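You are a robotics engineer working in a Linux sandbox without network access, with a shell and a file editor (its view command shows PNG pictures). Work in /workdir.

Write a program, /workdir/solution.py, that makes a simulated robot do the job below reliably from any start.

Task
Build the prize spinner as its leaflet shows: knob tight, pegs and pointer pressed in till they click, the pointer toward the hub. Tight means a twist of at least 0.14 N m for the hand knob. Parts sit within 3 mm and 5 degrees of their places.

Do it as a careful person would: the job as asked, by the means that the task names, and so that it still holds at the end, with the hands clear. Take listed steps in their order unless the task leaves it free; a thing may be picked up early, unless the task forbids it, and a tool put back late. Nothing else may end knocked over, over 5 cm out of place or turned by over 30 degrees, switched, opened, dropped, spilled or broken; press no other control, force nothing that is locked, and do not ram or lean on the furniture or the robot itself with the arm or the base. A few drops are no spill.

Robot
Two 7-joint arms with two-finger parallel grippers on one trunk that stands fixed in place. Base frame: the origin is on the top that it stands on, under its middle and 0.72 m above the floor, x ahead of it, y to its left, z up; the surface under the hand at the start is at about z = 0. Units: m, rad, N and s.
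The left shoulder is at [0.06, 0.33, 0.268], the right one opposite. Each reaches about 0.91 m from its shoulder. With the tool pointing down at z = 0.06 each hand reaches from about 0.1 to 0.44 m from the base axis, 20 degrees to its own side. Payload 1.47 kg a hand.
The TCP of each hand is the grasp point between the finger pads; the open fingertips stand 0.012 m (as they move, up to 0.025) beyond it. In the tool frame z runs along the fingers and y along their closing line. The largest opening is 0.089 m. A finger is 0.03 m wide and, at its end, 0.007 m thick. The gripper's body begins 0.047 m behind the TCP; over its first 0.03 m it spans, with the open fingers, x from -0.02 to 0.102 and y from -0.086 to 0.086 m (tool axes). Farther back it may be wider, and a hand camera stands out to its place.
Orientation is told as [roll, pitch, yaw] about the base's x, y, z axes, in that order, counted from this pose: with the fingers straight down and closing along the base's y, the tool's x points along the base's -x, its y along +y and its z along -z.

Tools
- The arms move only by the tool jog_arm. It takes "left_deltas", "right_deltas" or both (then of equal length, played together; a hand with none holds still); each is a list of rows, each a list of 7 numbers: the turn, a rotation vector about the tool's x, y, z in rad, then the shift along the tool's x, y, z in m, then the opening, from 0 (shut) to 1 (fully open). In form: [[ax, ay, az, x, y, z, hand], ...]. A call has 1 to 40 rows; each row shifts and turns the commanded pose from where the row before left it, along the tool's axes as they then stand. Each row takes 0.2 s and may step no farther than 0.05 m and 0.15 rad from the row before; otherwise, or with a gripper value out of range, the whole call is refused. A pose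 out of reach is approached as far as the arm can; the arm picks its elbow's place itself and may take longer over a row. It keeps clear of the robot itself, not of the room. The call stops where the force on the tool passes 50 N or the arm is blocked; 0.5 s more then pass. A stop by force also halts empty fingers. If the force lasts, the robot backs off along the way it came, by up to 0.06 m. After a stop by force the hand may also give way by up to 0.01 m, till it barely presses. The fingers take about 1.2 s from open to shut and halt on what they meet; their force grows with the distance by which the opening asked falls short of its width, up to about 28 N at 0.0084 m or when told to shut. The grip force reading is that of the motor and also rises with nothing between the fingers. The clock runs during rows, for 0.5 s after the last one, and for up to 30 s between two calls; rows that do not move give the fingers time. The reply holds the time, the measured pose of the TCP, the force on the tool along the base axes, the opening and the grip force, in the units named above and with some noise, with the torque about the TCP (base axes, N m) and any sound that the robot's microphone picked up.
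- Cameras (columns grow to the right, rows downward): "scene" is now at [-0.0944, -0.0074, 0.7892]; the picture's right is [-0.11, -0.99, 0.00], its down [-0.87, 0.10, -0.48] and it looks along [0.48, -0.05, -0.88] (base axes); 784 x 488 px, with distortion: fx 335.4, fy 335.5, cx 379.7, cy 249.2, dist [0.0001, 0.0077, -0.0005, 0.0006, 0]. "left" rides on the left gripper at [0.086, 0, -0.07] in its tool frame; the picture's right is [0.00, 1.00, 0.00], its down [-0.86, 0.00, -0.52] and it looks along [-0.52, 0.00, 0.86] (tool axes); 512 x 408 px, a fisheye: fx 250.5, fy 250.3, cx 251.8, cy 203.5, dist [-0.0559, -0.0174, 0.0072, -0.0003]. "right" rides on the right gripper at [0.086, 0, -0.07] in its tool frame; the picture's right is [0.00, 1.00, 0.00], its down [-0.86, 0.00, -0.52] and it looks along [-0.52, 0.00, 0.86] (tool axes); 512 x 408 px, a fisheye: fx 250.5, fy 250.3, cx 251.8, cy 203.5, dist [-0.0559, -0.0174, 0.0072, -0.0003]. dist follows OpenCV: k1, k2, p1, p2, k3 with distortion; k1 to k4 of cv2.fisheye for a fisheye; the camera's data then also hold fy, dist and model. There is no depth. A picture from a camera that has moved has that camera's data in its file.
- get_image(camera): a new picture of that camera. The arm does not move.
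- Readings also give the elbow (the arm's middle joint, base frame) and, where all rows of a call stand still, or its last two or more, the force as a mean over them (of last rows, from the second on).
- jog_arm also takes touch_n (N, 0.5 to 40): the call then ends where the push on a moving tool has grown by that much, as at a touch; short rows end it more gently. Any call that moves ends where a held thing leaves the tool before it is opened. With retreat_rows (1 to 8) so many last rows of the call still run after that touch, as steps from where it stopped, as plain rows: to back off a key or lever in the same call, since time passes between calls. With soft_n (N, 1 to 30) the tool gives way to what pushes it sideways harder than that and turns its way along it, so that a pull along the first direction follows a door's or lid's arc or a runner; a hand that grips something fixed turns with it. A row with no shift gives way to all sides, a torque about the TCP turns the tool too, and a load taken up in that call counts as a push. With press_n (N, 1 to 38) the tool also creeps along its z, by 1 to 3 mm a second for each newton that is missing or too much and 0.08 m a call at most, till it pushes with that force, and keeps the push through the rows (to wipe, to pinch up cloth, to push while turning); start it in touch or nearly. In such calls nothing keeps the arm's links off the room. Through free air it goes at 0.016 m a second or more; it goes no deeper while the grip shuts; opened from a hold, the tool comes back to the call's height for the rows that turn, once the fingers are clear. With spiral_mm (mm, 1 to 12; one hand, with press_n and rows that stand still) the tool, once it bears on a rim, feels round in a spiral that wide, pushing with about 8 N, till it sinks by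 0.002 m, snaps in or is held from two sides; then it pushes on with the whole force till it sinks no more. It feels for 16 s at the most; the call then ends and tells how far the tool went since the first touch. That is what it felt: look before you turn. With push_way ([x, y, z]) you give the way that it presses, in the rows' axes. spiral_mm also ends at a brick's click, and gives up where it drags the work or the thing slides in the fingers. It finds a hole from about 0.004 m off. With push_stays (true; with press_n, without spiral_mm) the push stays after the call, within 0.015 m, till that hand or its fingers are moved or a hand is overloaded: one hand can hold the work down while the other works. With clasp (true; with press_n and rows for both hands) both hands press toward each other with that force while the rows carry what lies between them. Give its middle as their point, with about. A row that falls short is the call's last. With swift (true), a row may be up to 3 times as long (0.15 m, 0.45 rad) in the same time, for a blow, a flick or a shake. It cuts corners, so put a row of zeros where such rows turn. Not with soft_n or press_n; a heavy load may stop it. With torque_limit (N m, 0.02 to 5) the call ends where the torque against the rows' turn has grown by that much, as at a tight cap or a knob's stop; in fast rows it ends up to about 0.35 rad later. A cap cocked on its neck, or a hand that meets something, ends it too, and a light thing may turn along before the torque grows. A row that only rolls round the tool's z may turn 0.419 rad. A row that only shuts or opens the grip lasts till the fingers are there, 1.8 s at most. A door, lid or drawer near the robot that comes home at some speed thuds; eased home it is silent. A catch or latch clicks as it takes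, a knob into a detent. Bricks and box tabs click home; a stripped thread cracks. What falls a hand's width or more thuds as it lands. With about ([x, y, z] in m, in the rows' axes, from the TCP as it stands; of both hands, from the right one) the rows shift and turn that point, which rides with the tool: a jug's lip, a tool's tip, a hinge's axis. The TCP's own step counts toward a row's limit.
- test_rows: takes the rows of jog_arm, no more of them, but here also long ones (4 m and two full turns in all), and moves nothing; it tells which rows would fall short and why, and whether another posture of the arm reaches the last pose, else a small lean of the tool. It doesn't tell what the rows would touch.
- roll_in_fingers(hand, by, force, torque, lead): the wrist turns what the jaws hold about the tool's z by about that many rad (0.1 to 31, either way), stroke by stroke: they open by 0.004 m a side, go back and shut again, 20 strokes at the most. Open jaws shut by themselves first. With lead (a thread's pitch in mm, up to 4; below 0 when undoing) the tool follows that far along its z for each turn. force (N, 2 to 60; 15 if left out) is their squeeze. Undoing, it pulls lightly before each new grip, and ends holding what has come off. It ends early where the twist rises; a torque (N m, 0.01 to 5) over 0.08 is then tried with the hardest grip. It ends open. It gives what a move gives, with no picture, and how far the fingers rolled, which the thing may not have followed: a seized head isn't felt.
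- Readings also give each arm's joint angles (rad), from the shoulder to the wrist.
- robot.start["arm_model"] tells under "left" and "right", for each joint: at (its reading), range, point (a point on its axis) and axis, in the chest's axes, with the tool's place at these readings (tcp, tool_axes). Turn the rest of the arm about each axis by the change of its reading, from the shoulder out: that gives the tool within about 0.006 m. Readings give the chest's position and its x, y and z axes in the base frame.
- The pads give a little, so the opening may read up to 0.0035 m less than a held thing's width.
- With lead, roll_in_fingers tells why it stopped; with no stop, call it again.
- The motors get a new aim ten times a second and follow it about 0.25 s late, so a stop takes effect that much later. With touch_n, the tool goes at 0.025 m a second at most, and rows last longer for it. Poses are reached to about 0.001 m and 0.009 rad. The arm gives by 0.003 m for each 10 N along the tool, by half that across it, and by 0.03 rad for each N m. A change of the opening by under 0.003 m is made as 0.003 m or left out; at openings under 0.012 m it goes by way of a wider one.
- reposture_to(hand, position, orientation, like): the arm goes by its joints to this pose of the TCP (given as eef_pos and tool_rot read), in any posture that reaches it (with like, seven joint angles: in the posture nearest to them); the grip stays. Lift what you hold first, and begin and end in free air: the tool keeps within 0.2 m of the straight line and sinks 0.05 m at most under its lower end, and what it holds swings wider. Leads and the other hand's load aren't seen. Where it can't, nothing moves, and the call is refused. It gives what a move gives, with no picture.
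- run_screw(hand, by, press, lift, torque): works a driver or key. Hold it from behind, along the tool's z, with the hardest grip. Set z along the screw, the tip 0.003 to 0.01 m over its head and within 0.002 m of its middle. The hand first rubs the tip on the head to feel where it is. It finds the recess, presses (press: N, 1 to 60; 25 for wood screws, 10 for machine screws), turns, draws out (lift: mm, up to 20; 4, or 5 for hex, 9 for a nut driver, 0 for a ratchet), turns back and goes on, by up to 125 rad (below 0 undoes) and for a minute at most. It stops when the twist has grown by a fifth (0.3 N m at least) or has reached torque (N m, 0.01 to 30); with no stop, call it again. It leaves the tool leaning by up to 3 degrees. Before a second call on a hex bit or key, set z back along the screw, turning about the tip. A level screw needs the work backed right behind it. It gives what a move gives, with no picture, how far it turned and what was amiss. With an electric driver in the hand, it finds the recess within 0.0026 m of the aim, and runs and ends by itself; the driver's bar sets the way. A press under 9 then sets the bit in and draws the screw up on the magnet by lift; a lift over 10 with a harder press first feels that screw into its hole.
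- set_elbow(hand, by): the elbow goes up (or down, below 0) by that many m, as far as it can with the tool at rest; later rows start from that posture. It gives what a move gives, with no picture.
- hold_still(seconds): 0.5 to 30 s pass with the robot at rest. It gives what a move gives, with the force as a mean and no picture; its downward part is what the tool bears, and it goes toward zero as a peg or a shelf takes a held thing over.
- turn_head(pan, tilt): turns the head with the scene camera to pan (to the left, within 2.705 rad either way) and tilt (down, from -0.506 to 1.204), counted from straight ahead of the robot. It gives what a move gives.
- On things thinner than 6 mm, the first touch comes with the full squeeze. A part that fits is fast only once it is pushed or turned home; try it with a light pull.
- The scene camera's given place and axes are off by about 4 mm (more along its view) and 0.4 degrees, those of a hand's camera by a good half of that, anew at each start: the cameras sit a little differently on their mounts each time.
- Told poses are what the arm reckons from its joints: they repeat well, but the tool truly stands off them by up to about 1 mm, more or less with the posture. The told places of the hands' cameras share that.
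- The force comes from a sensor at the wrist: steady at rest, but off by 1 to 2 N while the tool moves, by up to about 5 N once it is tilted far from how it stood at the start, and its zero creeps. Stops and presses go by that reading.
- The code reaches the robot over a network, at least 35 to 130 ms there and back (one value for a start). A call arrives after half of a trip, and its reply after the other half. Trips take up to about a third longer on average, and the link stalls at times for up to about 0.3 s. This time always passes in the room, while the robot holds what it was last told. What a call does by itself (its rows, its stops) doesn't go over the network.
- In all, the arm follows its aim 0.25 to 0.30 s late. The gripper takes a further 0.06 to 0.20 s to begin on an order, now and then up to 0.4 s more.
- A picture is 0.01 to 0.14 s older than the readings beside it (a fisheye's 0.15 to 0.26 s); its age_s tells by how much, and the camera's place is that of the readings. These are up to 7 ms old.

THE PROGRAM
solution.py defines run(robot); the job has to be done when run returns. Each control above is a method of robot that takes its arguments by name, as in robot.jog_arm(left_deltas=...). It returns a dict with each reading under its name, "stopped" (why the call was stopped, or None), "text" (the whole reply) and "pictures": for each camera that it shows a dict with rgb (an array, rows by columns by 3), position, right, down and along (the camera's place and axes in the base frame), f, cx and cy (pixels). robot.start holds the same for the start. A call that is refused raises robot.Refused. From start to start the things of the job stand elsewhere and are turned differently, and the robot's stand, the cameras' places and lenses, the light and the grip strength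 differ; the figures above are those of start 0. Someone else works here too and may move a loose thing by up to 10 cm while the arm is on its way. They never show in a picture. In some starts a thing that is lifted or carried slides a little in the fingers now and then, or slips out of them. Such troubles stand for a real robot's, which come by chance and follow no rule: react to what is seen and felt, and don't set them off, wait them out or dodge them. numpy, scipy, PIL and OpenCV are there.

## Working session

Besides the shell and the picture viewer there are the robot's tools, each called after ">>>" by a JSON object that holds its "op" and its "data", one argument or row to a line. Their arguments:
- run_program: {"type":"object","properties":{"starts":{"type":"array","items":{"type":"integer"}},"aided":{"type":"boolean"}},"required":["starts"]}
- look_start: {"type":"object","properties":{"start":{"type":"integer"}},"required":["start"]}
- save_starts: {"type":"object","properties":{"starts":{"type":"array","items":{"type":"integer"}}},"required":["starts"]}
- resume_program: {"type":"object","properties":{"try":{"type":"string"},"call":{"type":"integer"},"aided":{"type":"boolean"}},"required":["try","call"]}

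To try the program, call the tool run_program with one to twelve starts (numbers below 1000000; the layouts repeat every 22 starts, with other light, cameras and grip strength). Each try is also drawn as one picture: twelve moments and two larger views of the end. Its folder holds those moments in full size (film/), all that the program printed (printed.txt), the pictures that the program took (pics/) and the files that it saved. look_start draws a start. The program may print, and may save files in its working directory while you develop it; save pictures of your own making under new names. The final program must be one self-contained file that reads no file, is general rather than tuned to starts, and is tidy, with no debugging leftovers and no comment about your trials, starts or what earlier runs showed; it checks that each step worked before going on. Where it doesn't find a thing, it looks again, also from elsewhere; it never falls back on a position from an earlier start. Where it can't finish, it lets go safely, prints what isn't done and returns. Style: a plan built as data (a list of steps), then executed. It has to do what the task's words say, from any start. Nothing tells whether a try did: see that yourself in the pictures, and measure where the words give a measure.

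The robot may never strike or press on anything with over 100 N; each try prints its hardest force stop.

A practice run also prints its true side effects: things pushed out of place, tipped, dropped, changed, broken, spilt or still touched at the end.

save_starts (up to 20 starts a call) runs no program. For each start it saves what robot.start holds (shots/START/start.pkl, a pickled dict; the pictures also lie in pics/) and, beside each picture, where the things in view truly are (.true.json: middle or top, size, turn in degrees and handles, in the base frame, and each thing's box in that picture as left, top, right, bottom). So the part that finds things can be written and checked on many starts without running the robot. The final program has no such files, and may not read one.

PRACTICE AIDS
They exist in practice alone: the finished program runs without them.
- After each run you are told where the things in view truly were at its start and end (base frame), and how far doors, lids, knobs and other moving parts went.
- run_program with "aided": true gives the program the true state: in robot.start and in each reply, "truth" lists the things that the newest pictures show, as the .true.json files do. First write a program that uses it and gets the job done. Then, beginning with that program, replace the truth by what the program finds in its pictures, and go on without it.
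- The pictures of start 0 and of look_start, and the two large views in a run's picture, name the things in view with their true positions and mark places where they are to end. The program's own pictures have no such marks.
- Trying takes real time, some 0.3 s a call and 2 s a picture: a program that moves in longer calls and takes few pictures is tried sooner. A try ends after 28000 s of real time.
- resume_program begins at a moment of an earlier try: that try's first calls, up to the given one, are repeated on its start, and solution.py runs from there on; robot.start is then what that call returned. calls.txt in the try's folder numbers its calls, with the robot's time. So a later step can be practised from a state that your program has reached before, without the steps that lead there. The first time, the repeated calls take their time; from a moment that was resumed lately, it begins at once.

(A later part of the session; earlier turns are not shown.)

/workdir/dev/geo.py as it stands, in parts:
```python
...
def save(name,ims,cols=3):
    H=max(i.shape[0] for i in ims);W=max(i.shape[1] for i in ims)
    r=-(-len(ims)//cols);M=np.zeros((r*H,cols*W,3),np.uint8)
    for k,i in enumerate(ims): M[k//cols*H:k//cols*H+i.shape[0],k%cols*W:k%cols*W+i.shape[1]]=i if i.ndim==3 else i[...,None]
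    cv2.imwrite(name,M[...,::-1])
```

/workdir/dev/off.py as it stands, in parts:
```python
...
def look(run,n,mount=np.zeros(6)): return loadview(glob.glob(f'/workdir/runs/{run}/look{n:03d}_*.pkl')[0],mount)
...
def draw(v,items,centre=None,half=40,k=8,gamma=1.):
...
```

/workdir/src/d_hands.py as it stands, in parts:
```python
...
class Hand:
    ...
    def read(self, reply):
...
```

```bash
cd /workdir; cat src/e_work.py
```

```text
# ------------------------------------------------------------------ the work

SEATS = {"collar": 0.0, "bearing": 0.014, "wheel": 0.023, "washer": 0.050, "knob": 0.055}    # over the deck
AXLE_SHOULDER, AXLE_TIP = 0.0548, 0.062
AXLE = Shape([Prism(circle(3.85, 16), 0, 54.8, 1.5)])
LEAN = 0.2              # lets a hand work close to its shoulder
STATION = -1.5 * SECTOR     # where on the wheel, seen from the axle, the pegs are pressed in
ROCKING = 0.04          # the wheel tips by this angle under a peg that is pressed in
SPINNING = [3 * MM, 3 * MM, 0.1 * MM, 0.002, 0.002, 0.1]
HOLE = Shape([], [trace(circle(3.5, 24), 0)])
DITHER = np.array([[0, 0, 0], [0, 0, 0], [0.4, 0, 0], [-0.4, 0, 0], [0, 0.4, 0], [0, -0.4, 0], [0.8, 0, 0], [-0.8, 0, 0]]) * MM
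PEG_DEPTH, TENON_DEPTH = 0.008, 0.012


class Workshop:
    """What is known about the kit, and the skills that build it."""

    def __init__(self, robot):
        self.hands = {side: Hand(robot, side) for side in ("left", "right")}
        self.plinth = None
        self.wheel = None           # its pose, once it is on the axle
        self.stack = []             # the parts on the axle
        self.pegged = []            # the holes that hold a peg
        self.sighted = {}           # where loose parts were last seen
        self.height_error = 0.0     # by how much the wheel seems too high
        self.peg_bias = 0.0         # where along the tool's x the pegs have found their holes
        self.far_limit = 0.5        # the leaflets stand beyond this

    # ---- looking

    def seat(self, part):
        return self.plinth.shifted(UP * SEATS[part.name])

    def peg_seat(self, hole):
        return self.wheel @ Pose(HOLES[hole] - UP * PEG_DEPTH)

    def built(self):
        """The shapes and poses of what has been fitted so far."""
        return ([(part.shape, self.wheel if part is WHEEL else self.seat(part)) for part in self.stack]
                + [(PEG.shape, self.peg_seat(hole)) for hole in self.pegged])

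    def lookout(self, hand, target, twist, height=0.2, lean=None):
        """A pose from which the hand's camera looks down on target."""
        yaw = hand.outward(target) + twist
        at = level(target) + 0.03 * heading(yaw) + UP * height
        at[0] = np.clip(at[0], 0.27, self.far_limit - 0.1)
        cramped = np.linalg.norm(level(at - hand.shoulder)) < 0.24
        return Pose(at, downward(yaw, LEAN * cramped * math.cos(twist) if lean is None else lean))

    def search(self, hand, part, around):
        """Looks for a loose part, first near around and then from other places."""
        for dx, dy, twist in ((0, 0, 0.6), (0, 0.1, 0.6), (0, -0.1, 0.6), (-0.05, 0, 1.5), (0.08, 0, 1.5)):
            hand.travel(self.lookout(hand, around + [dx, dy, 0], twist), FULL_WIDTH)
            view = hand.look()
            found = find(view, part, view.camera.at, 0.22, self.built() if self.plinth else [])
            print("  search", part.name, [(np.round(s.pose.at / MM, 1), round(s.support, 2)) for s in found])  #dbg
            if found:
                self.sighted[part.name] = [sighting.pose for sighting in found]
                return
        raise Trouble(f"the {part.name} is nowhere to be seen")

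    def calibrate(self, hand, wheel):
        """Learns how the hand's camera sits, from four views of the wheel."""
        views = []
        for twist, lean in ((0.7, 0.3), (0.7, -0.2), (2.0, 0.0), (1.35, 0.0)):
            hand.travel(self.lookout(hand, wheel.at, twist, max(0.165, wheel.at[2] + 0.12), lean), FULL_WIDTH)
            views.append(hand.look())
        mount, wheel, miss = calibrate(views, WHEEL.shape, wheel)
        print("  calibrate", hand.side, mount[:3] / MM, np.degrees(mount[3:]), wheel.at / MM, np.degrees(wheel.tilt), miss)  #dbg
        if miss > 0.35 or np.linalg.norm(mount[:3]) > 0.01:
            raise Trouble("the views of the wheel do not agree")
        hand.mount = mount
        return wheel

    def follow(self, hand, view):
        """Updates where the spinner stands from a view; tells by how much it had moved."""
        before = self.plinth
        held = [(hand.load.part.shape, view.tool @ hand.load.hold)] if hand.load else []
        if self.wheel:
            blinds = held + [item for item in self.built() if item[0] is not WHEEL.shape]
            sighting = max((fit([view], WHEEL.shape, self.wheel.spun(angle), SPINNING, 5, blinds)
                            for angle in (0, -0.04, 0.04)), key=lambda sighting: sighting.support)
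            if sighting.support < 0.7:
                sighting = settle_wheel(view, self.wheel, SPINNING, blinds)
            if sighting.support < 0.6:
                sighting = next(iter(find(view, WHEEL, before.at, 0.13, held, [self.wheel.at[2]])), None)
            if not sighting:
                raise Trouble("the wheel is not to be seen on the axle")
            self.wheel = Pose(level(sighting.pose.at) + UP * self.wheel.at[2]).spun(sighting.pose.yaw)
            self.plinth = Pose(level(self.wheel.at) + UP * before.at[2], before.axes)
        else:
            sighting = fit([view], PLINTH.shape, before, ON_BOARD, 5, held + self.built())
            if sighting.support < 0.55:
                sighting = next(iter(find(view, PLINTH, before.at, 0.13, held)), None)
            if not sighting:
                raise Trouble("the plinth is not to be seen")
            self.plinth = Pose(sighting.pose.at).spun(sighting.pose.yaw)
            self.plinth = fit([view], AXLE, self.plinth, [0.5 * MM, 0.5 * MM, 0, 0, 0, 0], 2, held + self.built()).pose
        print("   follow", sighting.pose.at / MM, "yaw %.2f tilt %.2f sup %.2f" % (np.degrees(sighting.pose.yaw), np.degrees(sighting.pose.tilt), sighting.support), sighting.count)  #dbg
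        return np.linalg.norm(level(self.plinth.at - before.at))

    def check_hold(self, hand, view):
        """Updates how the held part sits in the fingers."""
        part, before = hand.load.part, view.tool @ hand.load.hold
        spread = [2 * MM, 2 * MM, 0, 0.01, 0.01, 0 if part.round else 0.03]
        sighting = max((fit([view], part.shape, before, spread, reach) for reach in (3, 8)), key=lambda s: s.support)
        change = before.inverse() @ sighting.pose  #dbg
        print("   hold", part.name, (sighting.pose.at - before.at) @ view.tool.axes / MM, np.degrees(turn_vector(change.axes)), "sup %.2f" % sighting.support, sighting.count)  #dbg
        if sighting.support < 0.4:
            raise Trouble(f"the {part.name} does not sit right in the fingers")
        hand.load.hold = view.tool.inverse() @ sighting.pose

    # ---- picking up and putting back

    def grasp_pose(self, hand, part, pose):
        outward = hand.outward(pose.at)
        yaw, lean = outward + 0.6, 0.0
        if part is POINTER:
            yaw = pose.yaw + math.pi
        elif part is WASHER and abs(pose.at[2] - RAILS) < 3 * MM:
            yaw = self.plinth.yaw + math.pi
        elif part is PEG or np.linalg.norm(level(pose.at - hand.shoulder)) < 0.23:
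            lean = LEAN
        axes = downward(yaw, lean)
        height = max(part.grip_height, 1 * MM + 0.015 * math.sin(lean))
        return Pose(pose.at + UP * (height + 5 * MM) - axes[:, 2] * (FINGERTIP - 5 * MM), axes)

    def pick(self, hand, part):
        around = np.array([0.32, 0.28 * hand.sign, 0.0])
        for _ in range(8):
            if not self.sighted.get(part.name):
                self.search(hand, part, around)
            pose = self.sighted[part.name].pop(0)
            over = UP * (part.height - part.grip_height + 0.02)
            hand.travel(self.grasp_pose(hand, part, pose).shifted(over), part.width + 0.026)
            found = find(hand.look(), part, pose.at, 0.025, self.built())
            print("  near", part.name, [(np.round(s.pose.at / MM, 1), round(s.support, 2)) for s in found])  #dbg
            if not found:
                around, self.sighted[part.name] = pose.at, []
                continue
            shift, pose = found[0].pose.at - pose.at, found[0].pose
            if part is WHEEL:
                pose = Pose(pose.at, turn(UP * pose.yaw))
            if np.linalg.norm(shift) > 6 * MM:
                self.sighted[part.name].insert(0, pose)
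                continue
            grasp = self.grasp_pose(hand, part, pose)
            hand.move(grasp.shifted(over))
            if hand.feel_to(grasp, 6):
                hand.grip(0.0)
                print("  gripped", hand.width, (hand.tool.at - grasp.at) / MM)  #dbg
                if -0.004 < hand.width - part.width < 0.0025:
                    view = hand.look()
                    hold = view.tool.inverse() @ pose.shifted(UP * self.height_error)
                    hand.load = Load(part, hold.shifted(-Y * hold.at[1]), hand.tool)
                    print("   centred by", hold.at[1] / MM)  #dbg
                    if part is not PEG:
                        self.check_hold(hand, view)
                    hand.rise()
                    return
            hand.grip(part.width + 0.026)
            hand.rise()
            around, self.sighted[part.name] = pose.at, []
        raise Trouble(f"the {part.name} could not be picked up")

    def put_back(self, hand):
        """Sets down what the hand holds where it was taken, and clears the hand away."""
        if hand.load:
            place = hand.load.taken_at
            hand.travel(place.shifted(UP * 0.025))
            hand.feel_to(place, 4)
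            hand.release()
        hand.rise()

    def park(self, hand):
        hand.travel(self.lookout(hand, np.array([0.3, 0.28 * hand.sign, 0.0]), 0.7, 0.22))

    # ---- the steps

    def prepare_left(self, hand):
        self.search(hand, WHEEL, np.array([0.35, 0.25, 0.0]))
        self.sighted["wheel"] = [Pose(level(self.calibrate(hand, self.sighted["wheel"][0]).at) + UP * BOARD)]

    def find_plinth(self, hand):
        self.plinth = None
        self.search(hand, PLINTH, np.array([0.31, -0.04, 0.0]))
        self.plinth = self.sighted["plinth"][0]

    def prepare_right(self, hand):
        self.park(self.hands["left"])
        wheel = self.calibrate(hand, self.wheel)
        self.wheel = Pose(wheel.at).spun(wheel.yaw)
        self.plinth = Pose(wheel.at - UP * SEATS["wheel"], self.plinth.axes)
        self.height_error = self.plinth.at[2] - DECK

    def over_axle(self, hand, height):
        """The held part's pose on the axle's line, at that height over the deck."""
        upright = Pose(self.plinth.at + UP * height)
        if hand.load.part is WHEEL:
            pose = upright.spun(self.plinth.yaw)
            if 0.6 < hand.twist(pose @ hand.load.hold.inverse()) < 3.5:
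                return pose
        return upright.spun(hand.outward(upright.at) + 1.35 - tool_yaw(upright @ hand.load.hold.inverse()))

    def line_up(self, hand):
        """Brings the held part just over the axle's tip."""
        for _ in range(3):
            tool = self.over_axle(hand, AXLE_TIP + 0.015) @ hand.load.hold.inverse()
            if hand.load.part is WHEEL:
                hand.travel(tool.shifted(Y * 0.13 + UP * 0.04))
                view, known = hand.look(), self.plinth
                if self.follow(hand, view) < 2.5 * MM:
                    self.plinth = known
                self.check_hold(hand, view)
                hand.travel(self.over_axle(hand, AXLE_TIP + 0.015) @ hand.load.hold.inverse())
                break
            hand.travel(tool)
            view = hand.look()
            self.check_hold(hand, view)
            if self.follow(hand, view) < 5 * MM:
                break
        hand.settle(self.over_axle(hand, AXLE_TIP + 2 * MM), 0.5 * MM)

    def thread(self, hand, part):
        """Slides a ring or the wheel down the axle."""
        if not hand.load:
            self.pick(hand, part)
        self.line_up(hand)
        if not hand.feel_to(self.over_axle(hand, AXLE_SHOULDER + 2 * MM) @ hand.load.hold.inverse(), 4):
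            hand.ease(4 * MM)
            raise Trouble(f"the {part.name} missed the axle")
        for offset in DITHER:
            hand.settle(self.over_axle(hand, AXLE_SHOULDER + 1.5 * MM).shifted(hand.tool.axes @ offset), 0.25 * MM)
            idle = hand.force[2]
            hand.jog([hand.aim.shifted(UP * -3.5 * MM)])
            print("  shoulder", (hand.carried.at - self.plinth.at) / MM, hand.force, idle)  #dbg
            if hand.force[2] - idle < 2:
                break
        else:
            hand.ease(4 * MM)
            raise Trouble(f"the {part.name} did not slide onto the axle")
        hand.feel_to(self.over_axle(hand, SEATS[part.name] + 1.5 * MM) @ hand.load.hold.inverse(), 4)
        print("  lowered to", (hand.carried.at - self.plinth.at) / MM, hand.force)  #dbg
        pose = hand.carried
        hand.ease()
        hand.release()
        hand.rise()
        if part is WHEEL:
            self.wheel = self.seat(WHEEL).spun(pose.yaw - self.plinth.yaw)
        self.stack.append(part)
        self.check_seated(hand, part)

    def check_seated(self, hand, part):
        view = hand.look()
        self.follow(hand, view)
        if part is WHEEL:
            sighting = fit([view], part.shape, self.wheel, FREE)
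        else:
            blinds = [(PLINTH.shape, self.plinth)]
            sighting = fit([view], part.shape, self.seat(part), [0.2 * MM, 0.2 * MM, 3 * MM, 0, 0, 0], 3, blinds)
        print("  seated", part.name, (sighting.pose.at - self.seat(part).at) / MM, sighting.support)  #dbg
        if sighting.support < 0.4 or abs(sighting.pose.at[2] - self.seat(part).at[2]) > 3 * MM:
            raise Trouble(f"the {part.name} is not seated")

    def screw_on(self, hand, part):
        """Starts the knob on the thread and turns it tight."""
        if not hand.load:
            self.pick(hand, part)
        self.line_up(hand)
        hand.feel_to(hand.aim.shifted(UP * -0.008), 2.5)
        print("  knob touch", hand.carried.at / MM, hand.force)  #dbg
        start = hand.aim
        hand.jog([start.spun(-0.1 * n) for n in range(1, 8)], press_n=4)
        print("  knob start", hand.carried.at / MM, hand.force, hand.torque)  #dbg
        hold = hand.load.hold  #dbg
        hand.ease()
        hand.release(0.008)
        hand.move(Pose(level(self.plinth.at) + UP * hand.tool.at[2], downward(tool_yaw(hand.tool))))
        for _ in range(8):
            hand.roll(by=25, force=15, torque=0.2, lead=1.0)
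            print("  rolled", (hand.tool @ hold).at / MM, hand.stopped, hand.force)  #dbg
            if hand.stopped:
                break
        hand.grip(0.0)
        idle = hand.torque[2]
        for n in range(6):
            hand.jog([hand.aim.spun(-0.01)])
            print("  twist", hand.torque[2] - idle, np.degrees(tool_yaw(hand.tool)))  #dbg
            if hand.torque[2] - idle > 0.18:
                break
        hand.ease()
        hand.grip(part.width + 0.012)
        hand.rise()
        self.stack.append(part)
        self.check_seated(hand, part)

    def station_hole(self):
        """The empty hole that is nearest to the station."""
        def way(hole):
            return abs(wrap(bearing(self.peg_seat(hole).at - self.wheel.at) - self.plinth.yaw - STATION))
        return min(set(range(len(HOLES))) - set(self.pegged), key=way)

    def over_hole(self, hand, mouth, height):
        """The held peg's pose over a hole's mouth, leaning as the wheel will, with the camera outside."""
        outward = bearing(mouth - self.wheel.at)
        upright = Pose(mouth + UP * height)
        upright = upright.spun(outward + math.pi - tool_yaw(upright @ hand.load.hold.inverse()))
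        return Pose(upright.at, turn(ROCKING * np.cross(UP, heading(outward))) @ upright.axes)

    def fit_peg(self, hand, part):
        """Presses a peg into the next hole and turns the wheel on by it."""
        if not hand.load:
            self.pick(hand, part)
        for offset in DITHER:
            hole, mouth = self.aim_peg(hand)
            offset = offset + X * self.peg_bias
            print("  hole", hole, mouth / MM, "offset", offset / MM)  #dbg
            mouth = mouth + level(hand.tool.axes @ offset)
            hand.settle(self.over_hole(hand, mouth, 1.2 * MM), 0.2 * MM)
            outcome = self.press_peg(hand, mouth)
            print("  outcome", outcome)  #dbg
            if outcome != "missed":
                self.peg_bias += 0.5 * (offset[0] - self.peg_bias)
                break
            hand.ease(4 * MM)
        else:
            raise Trouble("the peg does not find its hole")
        hand.ease(3 * MM)
        hand.release(0.005)
        view = hand.look()
        self.pegged.append(hole)
        self.follow(hand, view)
        seat = self.peg_seat(hole)
        sighting = fit([view], PEG.shape, seat, [0.1 * MM, 0.1 * MM, 2 * MM, 0.04, 0.04, 0], 5, [(WHEEL.shape, self.wheel.shifted(UP * -2 * MM))])
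        change = seat.inverse() @ sighting.pose
        print("  peg seated", change.at / MM, np.degrees(turn_vector(change.axes)), sighting.support, sighting.count)  #dbg
        print("  truth", [(t["centre"], t["tilt"]) for t in hand.robot.truth if "peg" in t["name"] and t["centre"][2] > .05])  #dbg
        self.crank(hand, hole, wrap(self.plinth.yaw + STATION + SECTOR - bearing(seat.at - self.wheel.at)))

    def aim_peg(self, hand):
        """Holds the peg over the next hole and sees both in one picture; gives the hole and its mouth."""
        for _ in range(4):
            mouth = self.wheel.place(HOLES[self.station_hole()])
            hand.travel(self.over_hole(hand, mouth, 0.02) @ hand.load.hold.inverse())
            view = hand.look()
            self.check_hold(hand, view)
            self.follow(hand, view)
            hole = self.station_hole()
            rim = fit([view], HOLE, Pose(self.wheel.place(HOLES[hole])), [MM, MM, 0, 0, 0, 0], 3,
                      [(PEG.shape, view.tool @ hand.load.hold)])
            print("   rim", (rim.pose.at - self.wheel.place(HOLES[hole])) @ view.tool.axes / MM, "sup %.2f" % rim.support, rim.count)  #dbg
            if rim.support > 0.7 and rim.count >= 14 and np.linalg.norm(rim.pose.at - mouth) < 0.01:
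                return hole, rim.pose.at
        raise Trouble("the next hole is not to be seen")

    def press_peg(self, hand, mouth):
        """Tells whether the peg "missed" the hole, "clicked" home or is "stuck" on its way in."""
        idle = hand.force[2]
        hand.jog([hand.aim.shifted(UP * -3.8 * MM)])
        print("     plunged", (hand.carried.at - mouth) / MM, hand.force)  #dbg
        first, entered, clicked = None, False, False
        for height, force in hand.push(hand.load.hold.at, mouth, idle):
            depth = mouth[2] - height
            clicked = clicked or hand.clicked
            if clicked and (force > 8 or depth > PEG_DEPTH + 4.2 * MM):
                return "clicked"
            if force > 20 or depth > PEG_DEPTH + 4.2 * MM:
                return "stuck"
            if first is None and force > 2:
                first = depth, force
            elif first and not entered and force > max(5, first[1] + 1.5):
                print("   slope", (depth - first[0]) / (force - first[1]) / MM, "depth", depth / MM)  #dbg
                entered = (depth - first[0]) / (force - first[1]) > 0.2 * MM or depth > 4.3 * MM
                if not entered:
                    return "missed"

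    def crank(self, hand, hole, angle):
        """Turns the wheel by the peg that stands loosely between the fingers."""
        hand.grip(PEG.width + 1.5 * MM)
        axle = Pose(self.wheel.at)
        arm = axle.inverse() @ hand.aim
        count = max(1, math.ceil(abs(angle) / 0.08))
        shares = 0.5 - 0.5 * np.cos(np.linspace(0, math.pi, count + 1)[1:])
        hand.jog([axle.spun(angle * share) @ arm for share in shares])
        self.wheel = self.wheel.spun(angle)
        hand.grip(PEG.width + 0.014)
        hand.rise()

    def fit_pointer(self, hand, part):
        """Presses the pointer into its socket, its tip toward the hub."""
        if not hand.load:
            self.pick(hand, part)

        def over_socket(height):
            return self.plinth @ Pose(SOCKET + UP * height)

        hand.travel(over_socket(0.008) @ hand.load.hold.inverse())
        view = hand.look()
        self.check_hold(hand, view)
        self.follow(hand, view)
        blinds = self.built() + [(part.shape, view.tool @ hand.load.hold)]
        sighting = fit([view], PLINTH.shape, self.plinth, [0.5 * MM, 0.5 * MM, 0.5 * MM, 0, 0, 0.05], 8, blinds)
        print("  plinth", sighting.pose.at / MM, np.degrees(sighting.pose.yaw), sighting.support, sighting.count)  #dbg
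        self.plinth = sighting.pose
        sighting = fit([view], Shape([], [PLINTH.shape.marks]), self.plinth, [MM, MM, 0, 0, 0, 0], 3, blinds)
        print("  socket", sighting.pose.at / MM, sighting.support, sighting.count)  #dbg
        self.plinth = sighting.pose
        mouth = over_socket(0).at
        hand.settle(over_socket(0.9 * MM), 0.2 * MM)
        idle = hand.force[2]
        hand.jog([hand.aim.shifted(UP * -0.002)])
        for height, force in hand.push(hand.load.hold.at, mouth, idle):
            if force > 5 and height > mouth[2] - 1.2 * MM:
                hand.look()  #dbg
                hand.move(over_socket(0.008) @ hand.load.hold.inverse())
                raise Trouble("the pointer missed its socket")
            if force > 25 or height < mouth[2] - TENON_DEPTH - 1.5 * MM:
                break
        hand.ease()
        hand.release()
        hand.rise()
        hand.look()

    def clear_away(self, hand):
        self.park(hand)
```

```bash
cd /workdir; cat dev/dbg.py dev/build.sh dev/sum.py dev/off.py dev/x2.py dev/t5.py; ls runs runs/024*; cat dev/st0_8.txt | head -c 1500; nproc; free -g
```

```text
# ---- development only
import pickle
np.set_printoptions(precision=4, suppress=True, linewidth=200)
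class Spy:
    def __init__(s, robot):
        s.r = robot; s.start = robot.start; s.Refused = robot.Refused; s.last = robot.start; s.n = 0; s.calls = 0; s.truth = robot.start.get('truth', [])
    def __getattr__(s, name):
        def call(**kw):
            rep = getattr(s.r, name)(**kw); s.calls += 1
            if 'truth' in rep: s.truth = rep['truth']
            if name == 'get_image':
                cam = kw['camera']; p = rep['pictures'][cam]
                pickle.dump((p, {k: v for k, v in s.last.items() if k not in ('pictures', 'truth', 'arm_model')}, rep.get('truth')), open(f'look{s.n:03d}_{cam}.pkl', 'wb'))
                s.n += 1
            elif name != 'test_rows':
                s.last = rep
                ex = [l for l in rep['text'].split('\n') if not l.startswith(('t:', 'left_', 'right_', 'chest', 'head pan', 'left joints', 'right joints'))]
                ex = [l for l in ex if 'changed by as much as was asked' not in l]
                if ex: print('   ~', s.calls, name, [e[:260] for e in ex])
            return rep
        return call
def dump_state(shop, number, robot):
    P = lambda p: None if p is None else (p.at.tolist(), p.axes.tolist())
    st = dict(number=number, call=robot.calls + BASE_CALL, plinth=P(shop.plinth), wheel=P(shop.wheel), stack=[p.name for p in shop.stack], pegged=list(shop.pegged),
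              sighted={k: [P(p) for p in v] for k, v in shop.sighted.items()},
              other={k: (v.tolist() if isinstance(v, np.ndarray) else v) for k, v in shop.__dict__.items() if isinstance(v, (float, int, np.ndarray))},
              hands={s: dict(mount=P(h.mount) if isinstance(h.mount, Pose) else h.mount.tolist(), aim=P(h.aim), opening=float(h.opening), places=[P(q) for q in h.camera_places]) for s, h in shop.hands.items()})
    st['other'] = {k: float(v) if isinstance(v, np.floating) else v for k, v in st['other'].items()}
    open(f'state{number:02d}.txt', 'w').write(repr(st))
def load_state(shop):
    global BASE_CALL
    st = RESUME
    if not st: return 0
    BASE_CALL = st['call']
    P = lambda p: None if p is None else Pose(np.array(p[0]), np.array(p[1]))
    parts = {p.name: p for p in (COLLAR, BEARING, WHEEL, WASHER, KNOB)}
    shop.plinth, shop.wheel, shop.stack, shop.pegged = P(st['plinth']), P(st['wheel']), [parts[n] for n in st['stack']], st['pegged']
    shop.sighted = {k: [P(p) for p in v] for k, v in st['sighted'].items()}
    for k, v in st['other'].items(): setattr(shop, k, np.array(v) if isinstance(v, list) else v)
    for s, h in st['hands'].items():
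        hand = shop.hands[s]; hand.mount = P(h['mount']) if len(h['mount']) == 2 else np.array(h['mount']); hand.opening = h['opening']
        hand.camera_places = [P(q) for q in h.get('places', [])]
        if h['aim']: hand.aim = P(h['aim'])
    return st['number']
BASE_CALL = 0
RESUME = None
STOP = 99
# build.sh [final | - | statefile] [stop step] [extra file]
cd /workdir
if [ "$1" = final ]; then cat src/[a-f]*.py | grep -v '#dbg$' > solution.py; else cat src/[a-f]*.py dev/dbg.py > solution.py
if [ -f "$1" ]; then echo "RESUME = $(cat $1)" >> solution.py; python3 -c "print('call',eval(open('$1').read())['call'])"; fi
if [ -n "$2" ]; then echo "STOP = $2" >> solution.py; fi
if [ -n "$3" ]; then cat $3 >> solution.py; fi
fi
python3 -c "import solution"; wc -l solution.py
import sys,re
# compact log: push lines folded
out=[];buf=[];ns=0
for l in open(sys.argv[1]+'/printed.txt'):
    l=re.sub(r'(\d\.\d\d)\d+',r'\1',l.rstrip()); l=re.sub(r'\s+',' ',l).replace('[ ','[').replace(' ]',']').replace('array','')
    m=re.match(r' push z (\S+) F (\S+) side \[(\S+) (\S+)\] f \[(\S+) (\S+)\]',l)
    if m: buf.append(f'{float(m[1]):.1f}/{m[2]}'+(f'({float(m[3]):.1f},{float(m[4]):.1f})' if '-s' in sys.argv else '')); continue
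    if l.startswith(' settle'): ns+=1; last=l; continue
    if ns: out.append(f'{last} x{ns}'); ns=0
    if 'heard: snap' in l: buf.append('SNAP'); continue
    if l.startswith(' slope'): buf.append('<'+l[7:]+'>'); continue
    if buf: out.append('   '+' '.join(buf)); buf=[]
    out.append(l[:200])
print('\n'.join(out))
import sys,glob,pickle,re
sys.path.insert(0,'/workdir/dev')
for f in sorted(glob.glob('/workdir/src/[a-c]*.py')): exec(open(f).read())
from geo import save
np.set_printoptions(precision=2,suppress=True,linewidth=220)
def loadview(path,mount=np.zeros(6)):
    p,r,tr=pickle.load(open(path,'rb')); side='left' if 'left' in path.split('/')[-1] else 'right'
    tool=Pose(np.array(r[side+'_eef_pos']),Rotation.from_euler('xyz',r[side+'_tool_rot']).as_matrix()@TOOL_DOWN)
    v=View(p,tool,r[side+'_width'],mount); v.truth=tr; v.side=side; v.reply=r; return v
def look(run,n,mount=np.zeros(6)): return loadview(glob.glob(f'/workdir/runs/{run}/look{n:03d}_*.pkl')[0],mount)
def oldview(path,side,width,mount=np.zeros(6)):
    p,r=pickle.load(open(path,'rb'))
    A=np.array([[0,1,0],[-.857,0,-.515],[-.515,0,.857]]).T
    u,_,vt=np.linalg.svd(np.array([p['right'],p['down'],p['along']]).T); R=(u@vt)@A.T
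    tool=Pose(np.array(p['position'])-R@[.086,0,-.07],R)
    v=View(p,tool,width,mount); v.truth=r.get('truth'); return v
def draw(v,items,centre=None,half=40,k=8,gamma=1.):
    im=(255*(np.clip(v.image,0,255)/255)**gamma).astype(np.uint8)
    if centre is None: c=np.array([256,204]); x0,y0=0,0; crop=im
    else:
        c=v.project(centre[None])[0].round().astype(int); x0,y0=c-half
        crop=cv2.copyMakeBorder(im,200,200,200,200,cv2.BORDER_CONSTANT)[y0+200:y0+200+2*half,x0+200:x0+200+2*half]
    crop=cv2.resize(crop,None,fx=k,fy=k,interpolation=cv2.INTER_CUBIC)
    for shape,pose,*bl in items:
        m=v.match(shape,pose,1.5,*bl)
        for p,q,w in zip(v.project(pose.place(m.points)),m.pixels,m.weights):
            a=tuple(int(t) for t in (p-[x0,y0]+.5)*k); b=tuple(int(t) for t in (q-[x0,y0]+.5)*k)
            cv2.circle(crop,a,1,(0,255,0) if w>.3 else (255,0,255),-1)
            if w>.3 and k>3: cv2.line(crop,a,b,(0,255,255),1)
    return crop
def trial(shop,h,T,back,slide,sink,side=0.):
    hole,mouth=shop.aim_peg(h)
    out=unit(level(mouth-shop.wheel.at)); tan=np.cross(UP,out); sg=np.sign(T-2.31)
    base=shop.over_hole(h,mouth+tan*side*MM,0)
    def P(tilt,r,z):
        return Pose(base.at+out*sg*r*MM+UP*z*MM,turn((math.radians(tilt)-ROCKING)*tan)@base.axes)@h.load.hold.inverse()
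    h.move(P(T,-back,2),0.01); idle=h.force[2]
    h.jog([P(T,-back,0),P(T,-back,-sink),P(T,-back,-sink),P(T,(slide-back)/2,-sink),P(T,slide,-sink),P(T,slide,-sink)])
    f1=h.force.copy(); a=(h.carried.at-mouth)/MM
    h.jog([P(T+(2.3-T)*s,slide*(1-.3*s),-sink+(sink-3.8)*s) for s in(.33,.66,1)])
    f2=h.force.copy(); b=(h.carried.at-mouth)/MM
    log=[(-b[2],h.force[2]-idle)]
    line=level(h.carried.at)-out*sg*slide*.4*MM
    for z,F in h.push(h.load.hold.at,line,idle):
        log.append(((mouth[2]-z)/MM,F))
        if F>5.5 or len(log)>7: break
    print('TRIAL',T,back,slide,sink,side,'| r %.1f f %.1f | r %.1f f %.1f |'%(a@out,f1@out,b@out,f2@out),' '.join('%.1f/%.1f'%x for x in log),'HIT' if log[-1][0]>3.9 else 'miss', np.round(shop.wheel.at[:2]/MM,1),round(np.degrees(shop.wheel.yaw)))
    h.ease(1*MM); h.ease(3*MM); h.ease(6*MM)
def run(robot):
    robot=Spy(robot); shop=Workshop(robot); load_state(shop); h=shop.hands['right']
    shop.sighted['peg']=[Pose(np.array([.2824,-.3442,.014]))]
    shop.pick(h,PEG)
    for rep in range(4):
        for T,back,slide,sink in CASES:
            trial(shop,h,T,back,slide,sink,(0,.5,0,-.5)[rep])
CASES=[(12,1,1,2),(8,1,1,2),(-6,1,1,2),(2.4,1,1,2)]
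exec(open('/workdir/dev/off.py').read())
MR=np.r_[np.array([1.7878,0.5258,-0.236])/1e3,np.radians([0.0226,0.1367,0.1013])]
V=[look('023_start0',n,MR) for n in range(0,44)]
rel=[v.told.inverse()@v.tool for v in V]
nom=Pose(np.mean([r.at for r in rel],0),Rotation.from_matrix([r.axes for r in rel]).mean().as_matrix())
def line(y,x=15,z0=17,z1=23): 
    z=np.linspace(z0,z1,8); return np.c_[np.full(8,x*MM),np.full(8,y*MM),z*MM,np.zeros((8,2)),np.ones(8)]
class Mid(Shape):
    def edges(s,eye):
        e=Shape.edges(s,eye); a=unit(level(eye)); side=np.cross(UP,a)
        return e[(abs(e[:,:3]@side)<s.lim)&(e[:,5]<.5)]
M=Mid(PEG.shape.solids); M.lim=.0043
crops=[]
for n,v in enumerate(V):
    v.tool=v.told@nom; w=v.reply['right_width']/MM; v.blinds=[]
    o=[]
    for t in (7.3,0):
        ys=[]
        for sg in(-1,1):
            f=fit([v],Shape([],[line(sg*(w/2+t))]),v.tool,[0,.002,0,0,0,0],3); ys.append((v.tool.inverse()@f.pose).at[1]/MM)
        o+= [np.mean(ys),(ys[1]-ys[0])/2]
    s=''
    if w<13 and v.tool.at[2]>.1:
        pg=Pose(v.tool.place(np.array([-.0025,0,.0357])),turn(np.cross(UP,level(v.tool.axes[:,0]))*.04))
        g=fit([v],M,pg,[.002,.002,0,.02,.02,0],5); s=f'{(v.tool.inverse()@g.pose).at/MM} {np.degrees(turn_vector(pg.axes.T@g.pose.axes))@v.tool.axes} {g.support:.2f}'
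        if n in(3,7,25): crops.append(draw(v,[(M,g.pose),(Shape([],[line(sg*(w/2+t)) for sg in(-1,1) for t in(0,7.3)]),v.tool)],g.pose.at+UP*.008,36,7,.7))
    if n<9 or n%3==0: print(n,round(w,1),np.array(o),s)
save('v/a.png',crops,3)
runs:
002_start1
004_start0
005_start0
006_start0
007_start0
008_start0
009_start0
010_start0
011_start0
012_start0
013_start0
014_start0
015_start0
016_start0
017_start0
018_start0
019_start0
019_start1
019_start10
019_start11
019_start2
019_start3
019_start4
019_start5
019_start6
019_start7
019_start8
019_start9
020_start0
021_start0
022_start0
023_start0
024_start0

runs/024_start0:
calls.txt
film
film.png
look000_right.pkl
look001_right.pkl
look002_right.pkl
look003_right.pkl
look004_right.pkl
look005_right.pkl
look006_right.pkl
look007_right.pkl
look008_right.pkl
look009_right.pkl
look010_right.pkl
look011_right.pkl
look012_right.pkl
look013_right.pkl
look014_right.pkl
look015_right.pkl
look016_right.pkl
look017_right.pkl
pics
printed.txt
solution.py
{'number': 8, 'call': 160, 'plinth': ([0.2784, -0.0829, 0.0367], [[0.9999020016006562, 0.013999542671148512, 0.0], [-0.013999542671148512, 0.9999020016006562, -0.0], [-0.0, 0.0, 1.0]]), 'wheel': ([0.2784, -0.0829, 0.0597], [[0.9998380043739526, 0.01799902801574628, 0.0], [-0.01799902801574628, 0.9998380043739526, -0.0], [-0.0, 0.0, 0.9999999999999999]]), 'stack': ['collar', 'bearing', 'wheel', 'washer', 'knob'], 'pegged': [], 'sighted': {}, 'other': {'height_error': 0.0007}, 'hands': {'right': {'mount': [0.0017878, 0.0005258000000000001, -0.000236, 0.0003944444109507185, 0.0023858650874762485, 0.0017680185322702558], 'aim': None, 'opening': 0.043, 'places': [([-0.00011248840315947195, 0.03691518563773151, 0.10524883094690873], [[-0.000417025754609396, 0.9999954000772395, 0.0030043158757037374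], [-0.8553439186486529, 0.0011997185743234428, -0.5180592065643731], [-0.5180604278655969, -0.0027857673455323256, 0.8553394838191505]]), ([0.00018052968911419498, 0.03692242369047642, 0.1048873778767126], [[-0.0005705011257064919, 0.9999995759267797, 0.0007229624659285214], [-0.8579091016827911, -0.00011797897438600171, -0.5138014785214123], [-0.513801175337594, -0.0009133604015813915, 0.8579088051736528]]), ([-0.00010938750198923042, 0.03682884458290525, 0.10479501057332186], [[0.002595746665880343, 0.9999959890227961, 0.0011331538145710265], [-0.8571539981075696, 0.002808599666338339, -0.5150525558582573], [-0.515053672569623, 0.0003656586319925385, 0.8571578504956423]]), ([0.000159152
               total        used        free      shared  buff/cache   available
Mem:               3           0           3           0           0           3
Swap:              0           0           0
```

View /workdir/start0/pics/000_scene.png

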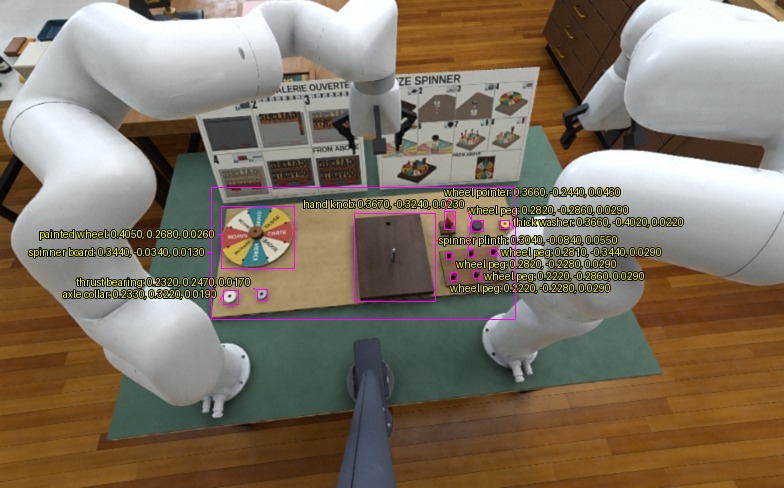

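```bash
cd /workdir; python3 dev/sum.py runs/024_start0 | grep -E "TRIAL|hold|rim" | head -70; ls v; nproc
```

```text
 hold peg [-0.13 0.37 -0.02] [-0.12 -0.17 -0.] sup 0.87 42
 rim [-0.02 0.09 -0.00] sup 1.00 24
TRIAL 12 1 1 2 0 | r 0.8 f -0.4 | r 0.6 f -0.7 | 2.7/0.6 3.6/2.2 4.4/3.5 4.7/4.8 5.1/5.3 5.4/6.8 HIT [278.2 -82.3] -1
 hold peg [-0.25 0.04 -0.05] [0.43 -0.73 0.] sup 0.78 42
 rim [0.02 0.02 0.00] sup 1.00 24
TRIAL 8 1 1 2 0 | r 1.2 f -0.2 | r 0.5 f -0.0 | 2.9/2.8 2.9/4.9 3.1/7.0 miss [278. -82.] -1
 hold peg [-0.19 -0.09 -0.04] [-0.15 -0.10 0.] sup 0.83 42
 rim [-0.01 0.06 -0.00] sup 1.00 24
TRIAL -6 1 1 2 0 | r 0.2 f 1.9 | r -0.1 f 1.9 | 3.1/1.9 4.1/2.8 4.5/3.7 5.1/5.5 5.7/7.7 HIT [277.9 -82.1] -3
 hold peg [-0.20 0.06 -0.04] [0.20 -0.08 -0.] sup 0.80 41
 rim [-0.04 0.04 -0.00] sup 1.00 24
TRIAL 2.4 1 1 2 0 | r -0.2 f -2.8 | r -0.2 f -2.7 | 2.7/2.9 3.3/3.1 4.3/3.4 4.8/4.1 5.2/6.1 HIT [278.2 -81.8] -3
 hold peg [-0.00 0.05 -0.00] [0.14 0.06 0.] sup 0.88 41
 rim [-0.07 0.06 -0.01] sup 1.00 24
TRIAL 12 1 1 2 0.5 | r 0.9 f 0.1 | r 0.7 f 0.6 | 3.2/3.7 3.4/5.2 3.6/7.5 miss [278. -82.1] -2
 hold peg [-0.12 0.05 -0.02] [0.31 -0.03 -0.] sup 0.93 42
 rim [0.27 0.32 0.05] sup 1.00 14
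TRIAL 8 1 1 2 0.5 | r 0.7 f 0.0 | r 1.1 f 0.2 | 3.2/2.2 3.3/2.0 3.4/4.2 3.6/6.0 miss [277.9 -82.8] 5
 hold peg [0.10 0.03 0.02] [0.03 0.11 -0.] sup 0.76 42
 rim [0.03 0.08 0.00] sup 1.00 24
TRIAL -6 1 1 2 0.5 | r -0.9 f 0.2 | r -0.9 f 0.2 | 3.1/2.4 3.2/4.4 3.2/4.4 3.3/6.3 miss [277.6 -82.1] 9
 hold peg [-0.10 0.01 -0.02] [0.15 -0.30 0.] sup 0.90 41
 rim [0.00 0.02 0.00] sup 1.00 24
TRIAL 2.4 1 1 2 0.5 | r 0.8 f 0.4 | r 0.8 f -0.4 | 3.0/1.5 3.2/2.4 3.5/4.1 3.6/6.0 miss [277.7 -82.2] 12
 hold peg [-0.12 0.00 -0.02] [0.10 -0.20 -0.] sup 0.85 41
 rim [-0.01 0.08 -0.00] sup 1.00 15
TRIAL 12 1 1 2 0 | r 1.2 f -0.1 | r 0.7 f 0.7 | 3.2/2.6 3.4/5.3 3.5/7.1 miss [277.8 -82.2] 17
 hold peg [-0.12 0.00 -0.02] [0.19 -0.26 0.] sup 0.93 40
 rim [-0.02 0.06 -0.00] sup 1.00 24
TRIAL 8 1 1 2 0 | r 0.8 f -0.3 | r 1.0 f -0.1 | 3.4/0.7 3.4/2.1 3.6/4.3 3.7/6.3 miss [277.8 -82.4] 16
 hold peg [0.07 -0.03 0.01] [-0.25 0.12 -0.] sup 0.90 41
 rim [0.22 0.08 0.04] sup 1.00 24
TRIAL -6 1 1 2 0 | r -0.6 f -0.4 | r -0.6 f -0.3 | 3.3/2.4 3.4/2.8 3.6/4.7 3.7/6.3 miss [278.4 -82.8] 20
 hold peg [-0.18 0.02 -0.04] [0.35 -0.53 0.] sup 0.92 39
 rim [-0.03 0.08 -0.00] sup 1.00 24
TRIAL 2.4 1 1 2 0 | r 0.8 f 0.3 | r 0.6 f -0.2 | 3.2/1.3 3.4/2.4 3.6/4.4 3.6/5.7 miss [277.8 -82.3] 19
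 hold peg [-0.14 -0.01 -0.03] [0.15 -0.24 0.] sup 0.95 39
 rim [-0.02 -0.07 -0.00] sup 1.00 22
TRIAL 12 1 1 2 -0.5 | r 0.6 f -0.1 | r 0.4 f -1.9 | 2.8/1.2 4.0/2.3 4.3/2.9 4.9/4.8 5.2/5.5 5.5/7.2 HIT [277.7 -82.3] 17
 hold peg [-0.20 -0.05 -0.05] [0.36 -0.64 0.] sup 0.85 41
 rim [-0.07 0.09 -0.01] sup 1.00 24
TRIAL 8 1 1 2 -0.5 | r 0.9 f -0.1 | r 0.4 f -1.0 | 2.9/1.1 3.9/1.8 4.2/2.7 5.3/4.0 5.4/5.0 5.5/6.5 HIT [278. -82.1] 16
 hold peg [-0.33 -0.13 -0.08] [0.21 -1.03 0.] sup 0.85 40
 rim [-0.06 0.09 -0.01] sup 1.00 24
TRIAL -6 1 1 2 -0.5 | r -0.2 f 2.9 | r -0.9 f 0.2 | 3.6/1.2 3.6/1.0 4.6/2.4 5.0/3.9 5.0/4.5 5.2/6.1 HIT [278.2 -82.1] 15
 hold peg [0.13 0.02 0.03] [-0.17 0.52 -0.] sup 0.89 41
 rim [-0.05 0.03 -0.01] sup 1.00 24
TRIAL 2.4 1 1 2 -0.5 | r 0.7 f 0.6 | r 0.6 f 0.2 | 3.3/0.3 3.7/1.8 3.9/4.4 4.0/6.4 HIT [278.1 -82.1] 16
a.png
b.png
bad_peg.png
c.png
d.png
o1.txt
o2.txt
2
```

```bash
cd /workdir; cat > dev/t5.py <<'E'
exec(open('/workdir/dev/off.py').read())
MR=np.r_[np.array([1.7878,0.5258,-0.236])/1e3,np.radians([0.0226,0.1367,0.1013])]
v=look('024_start0',3,MR)
save('v/a.png',[draw(v,[],None,k=2)],1)
E
python3 dev/t5.py
```

```text
(no output)
```

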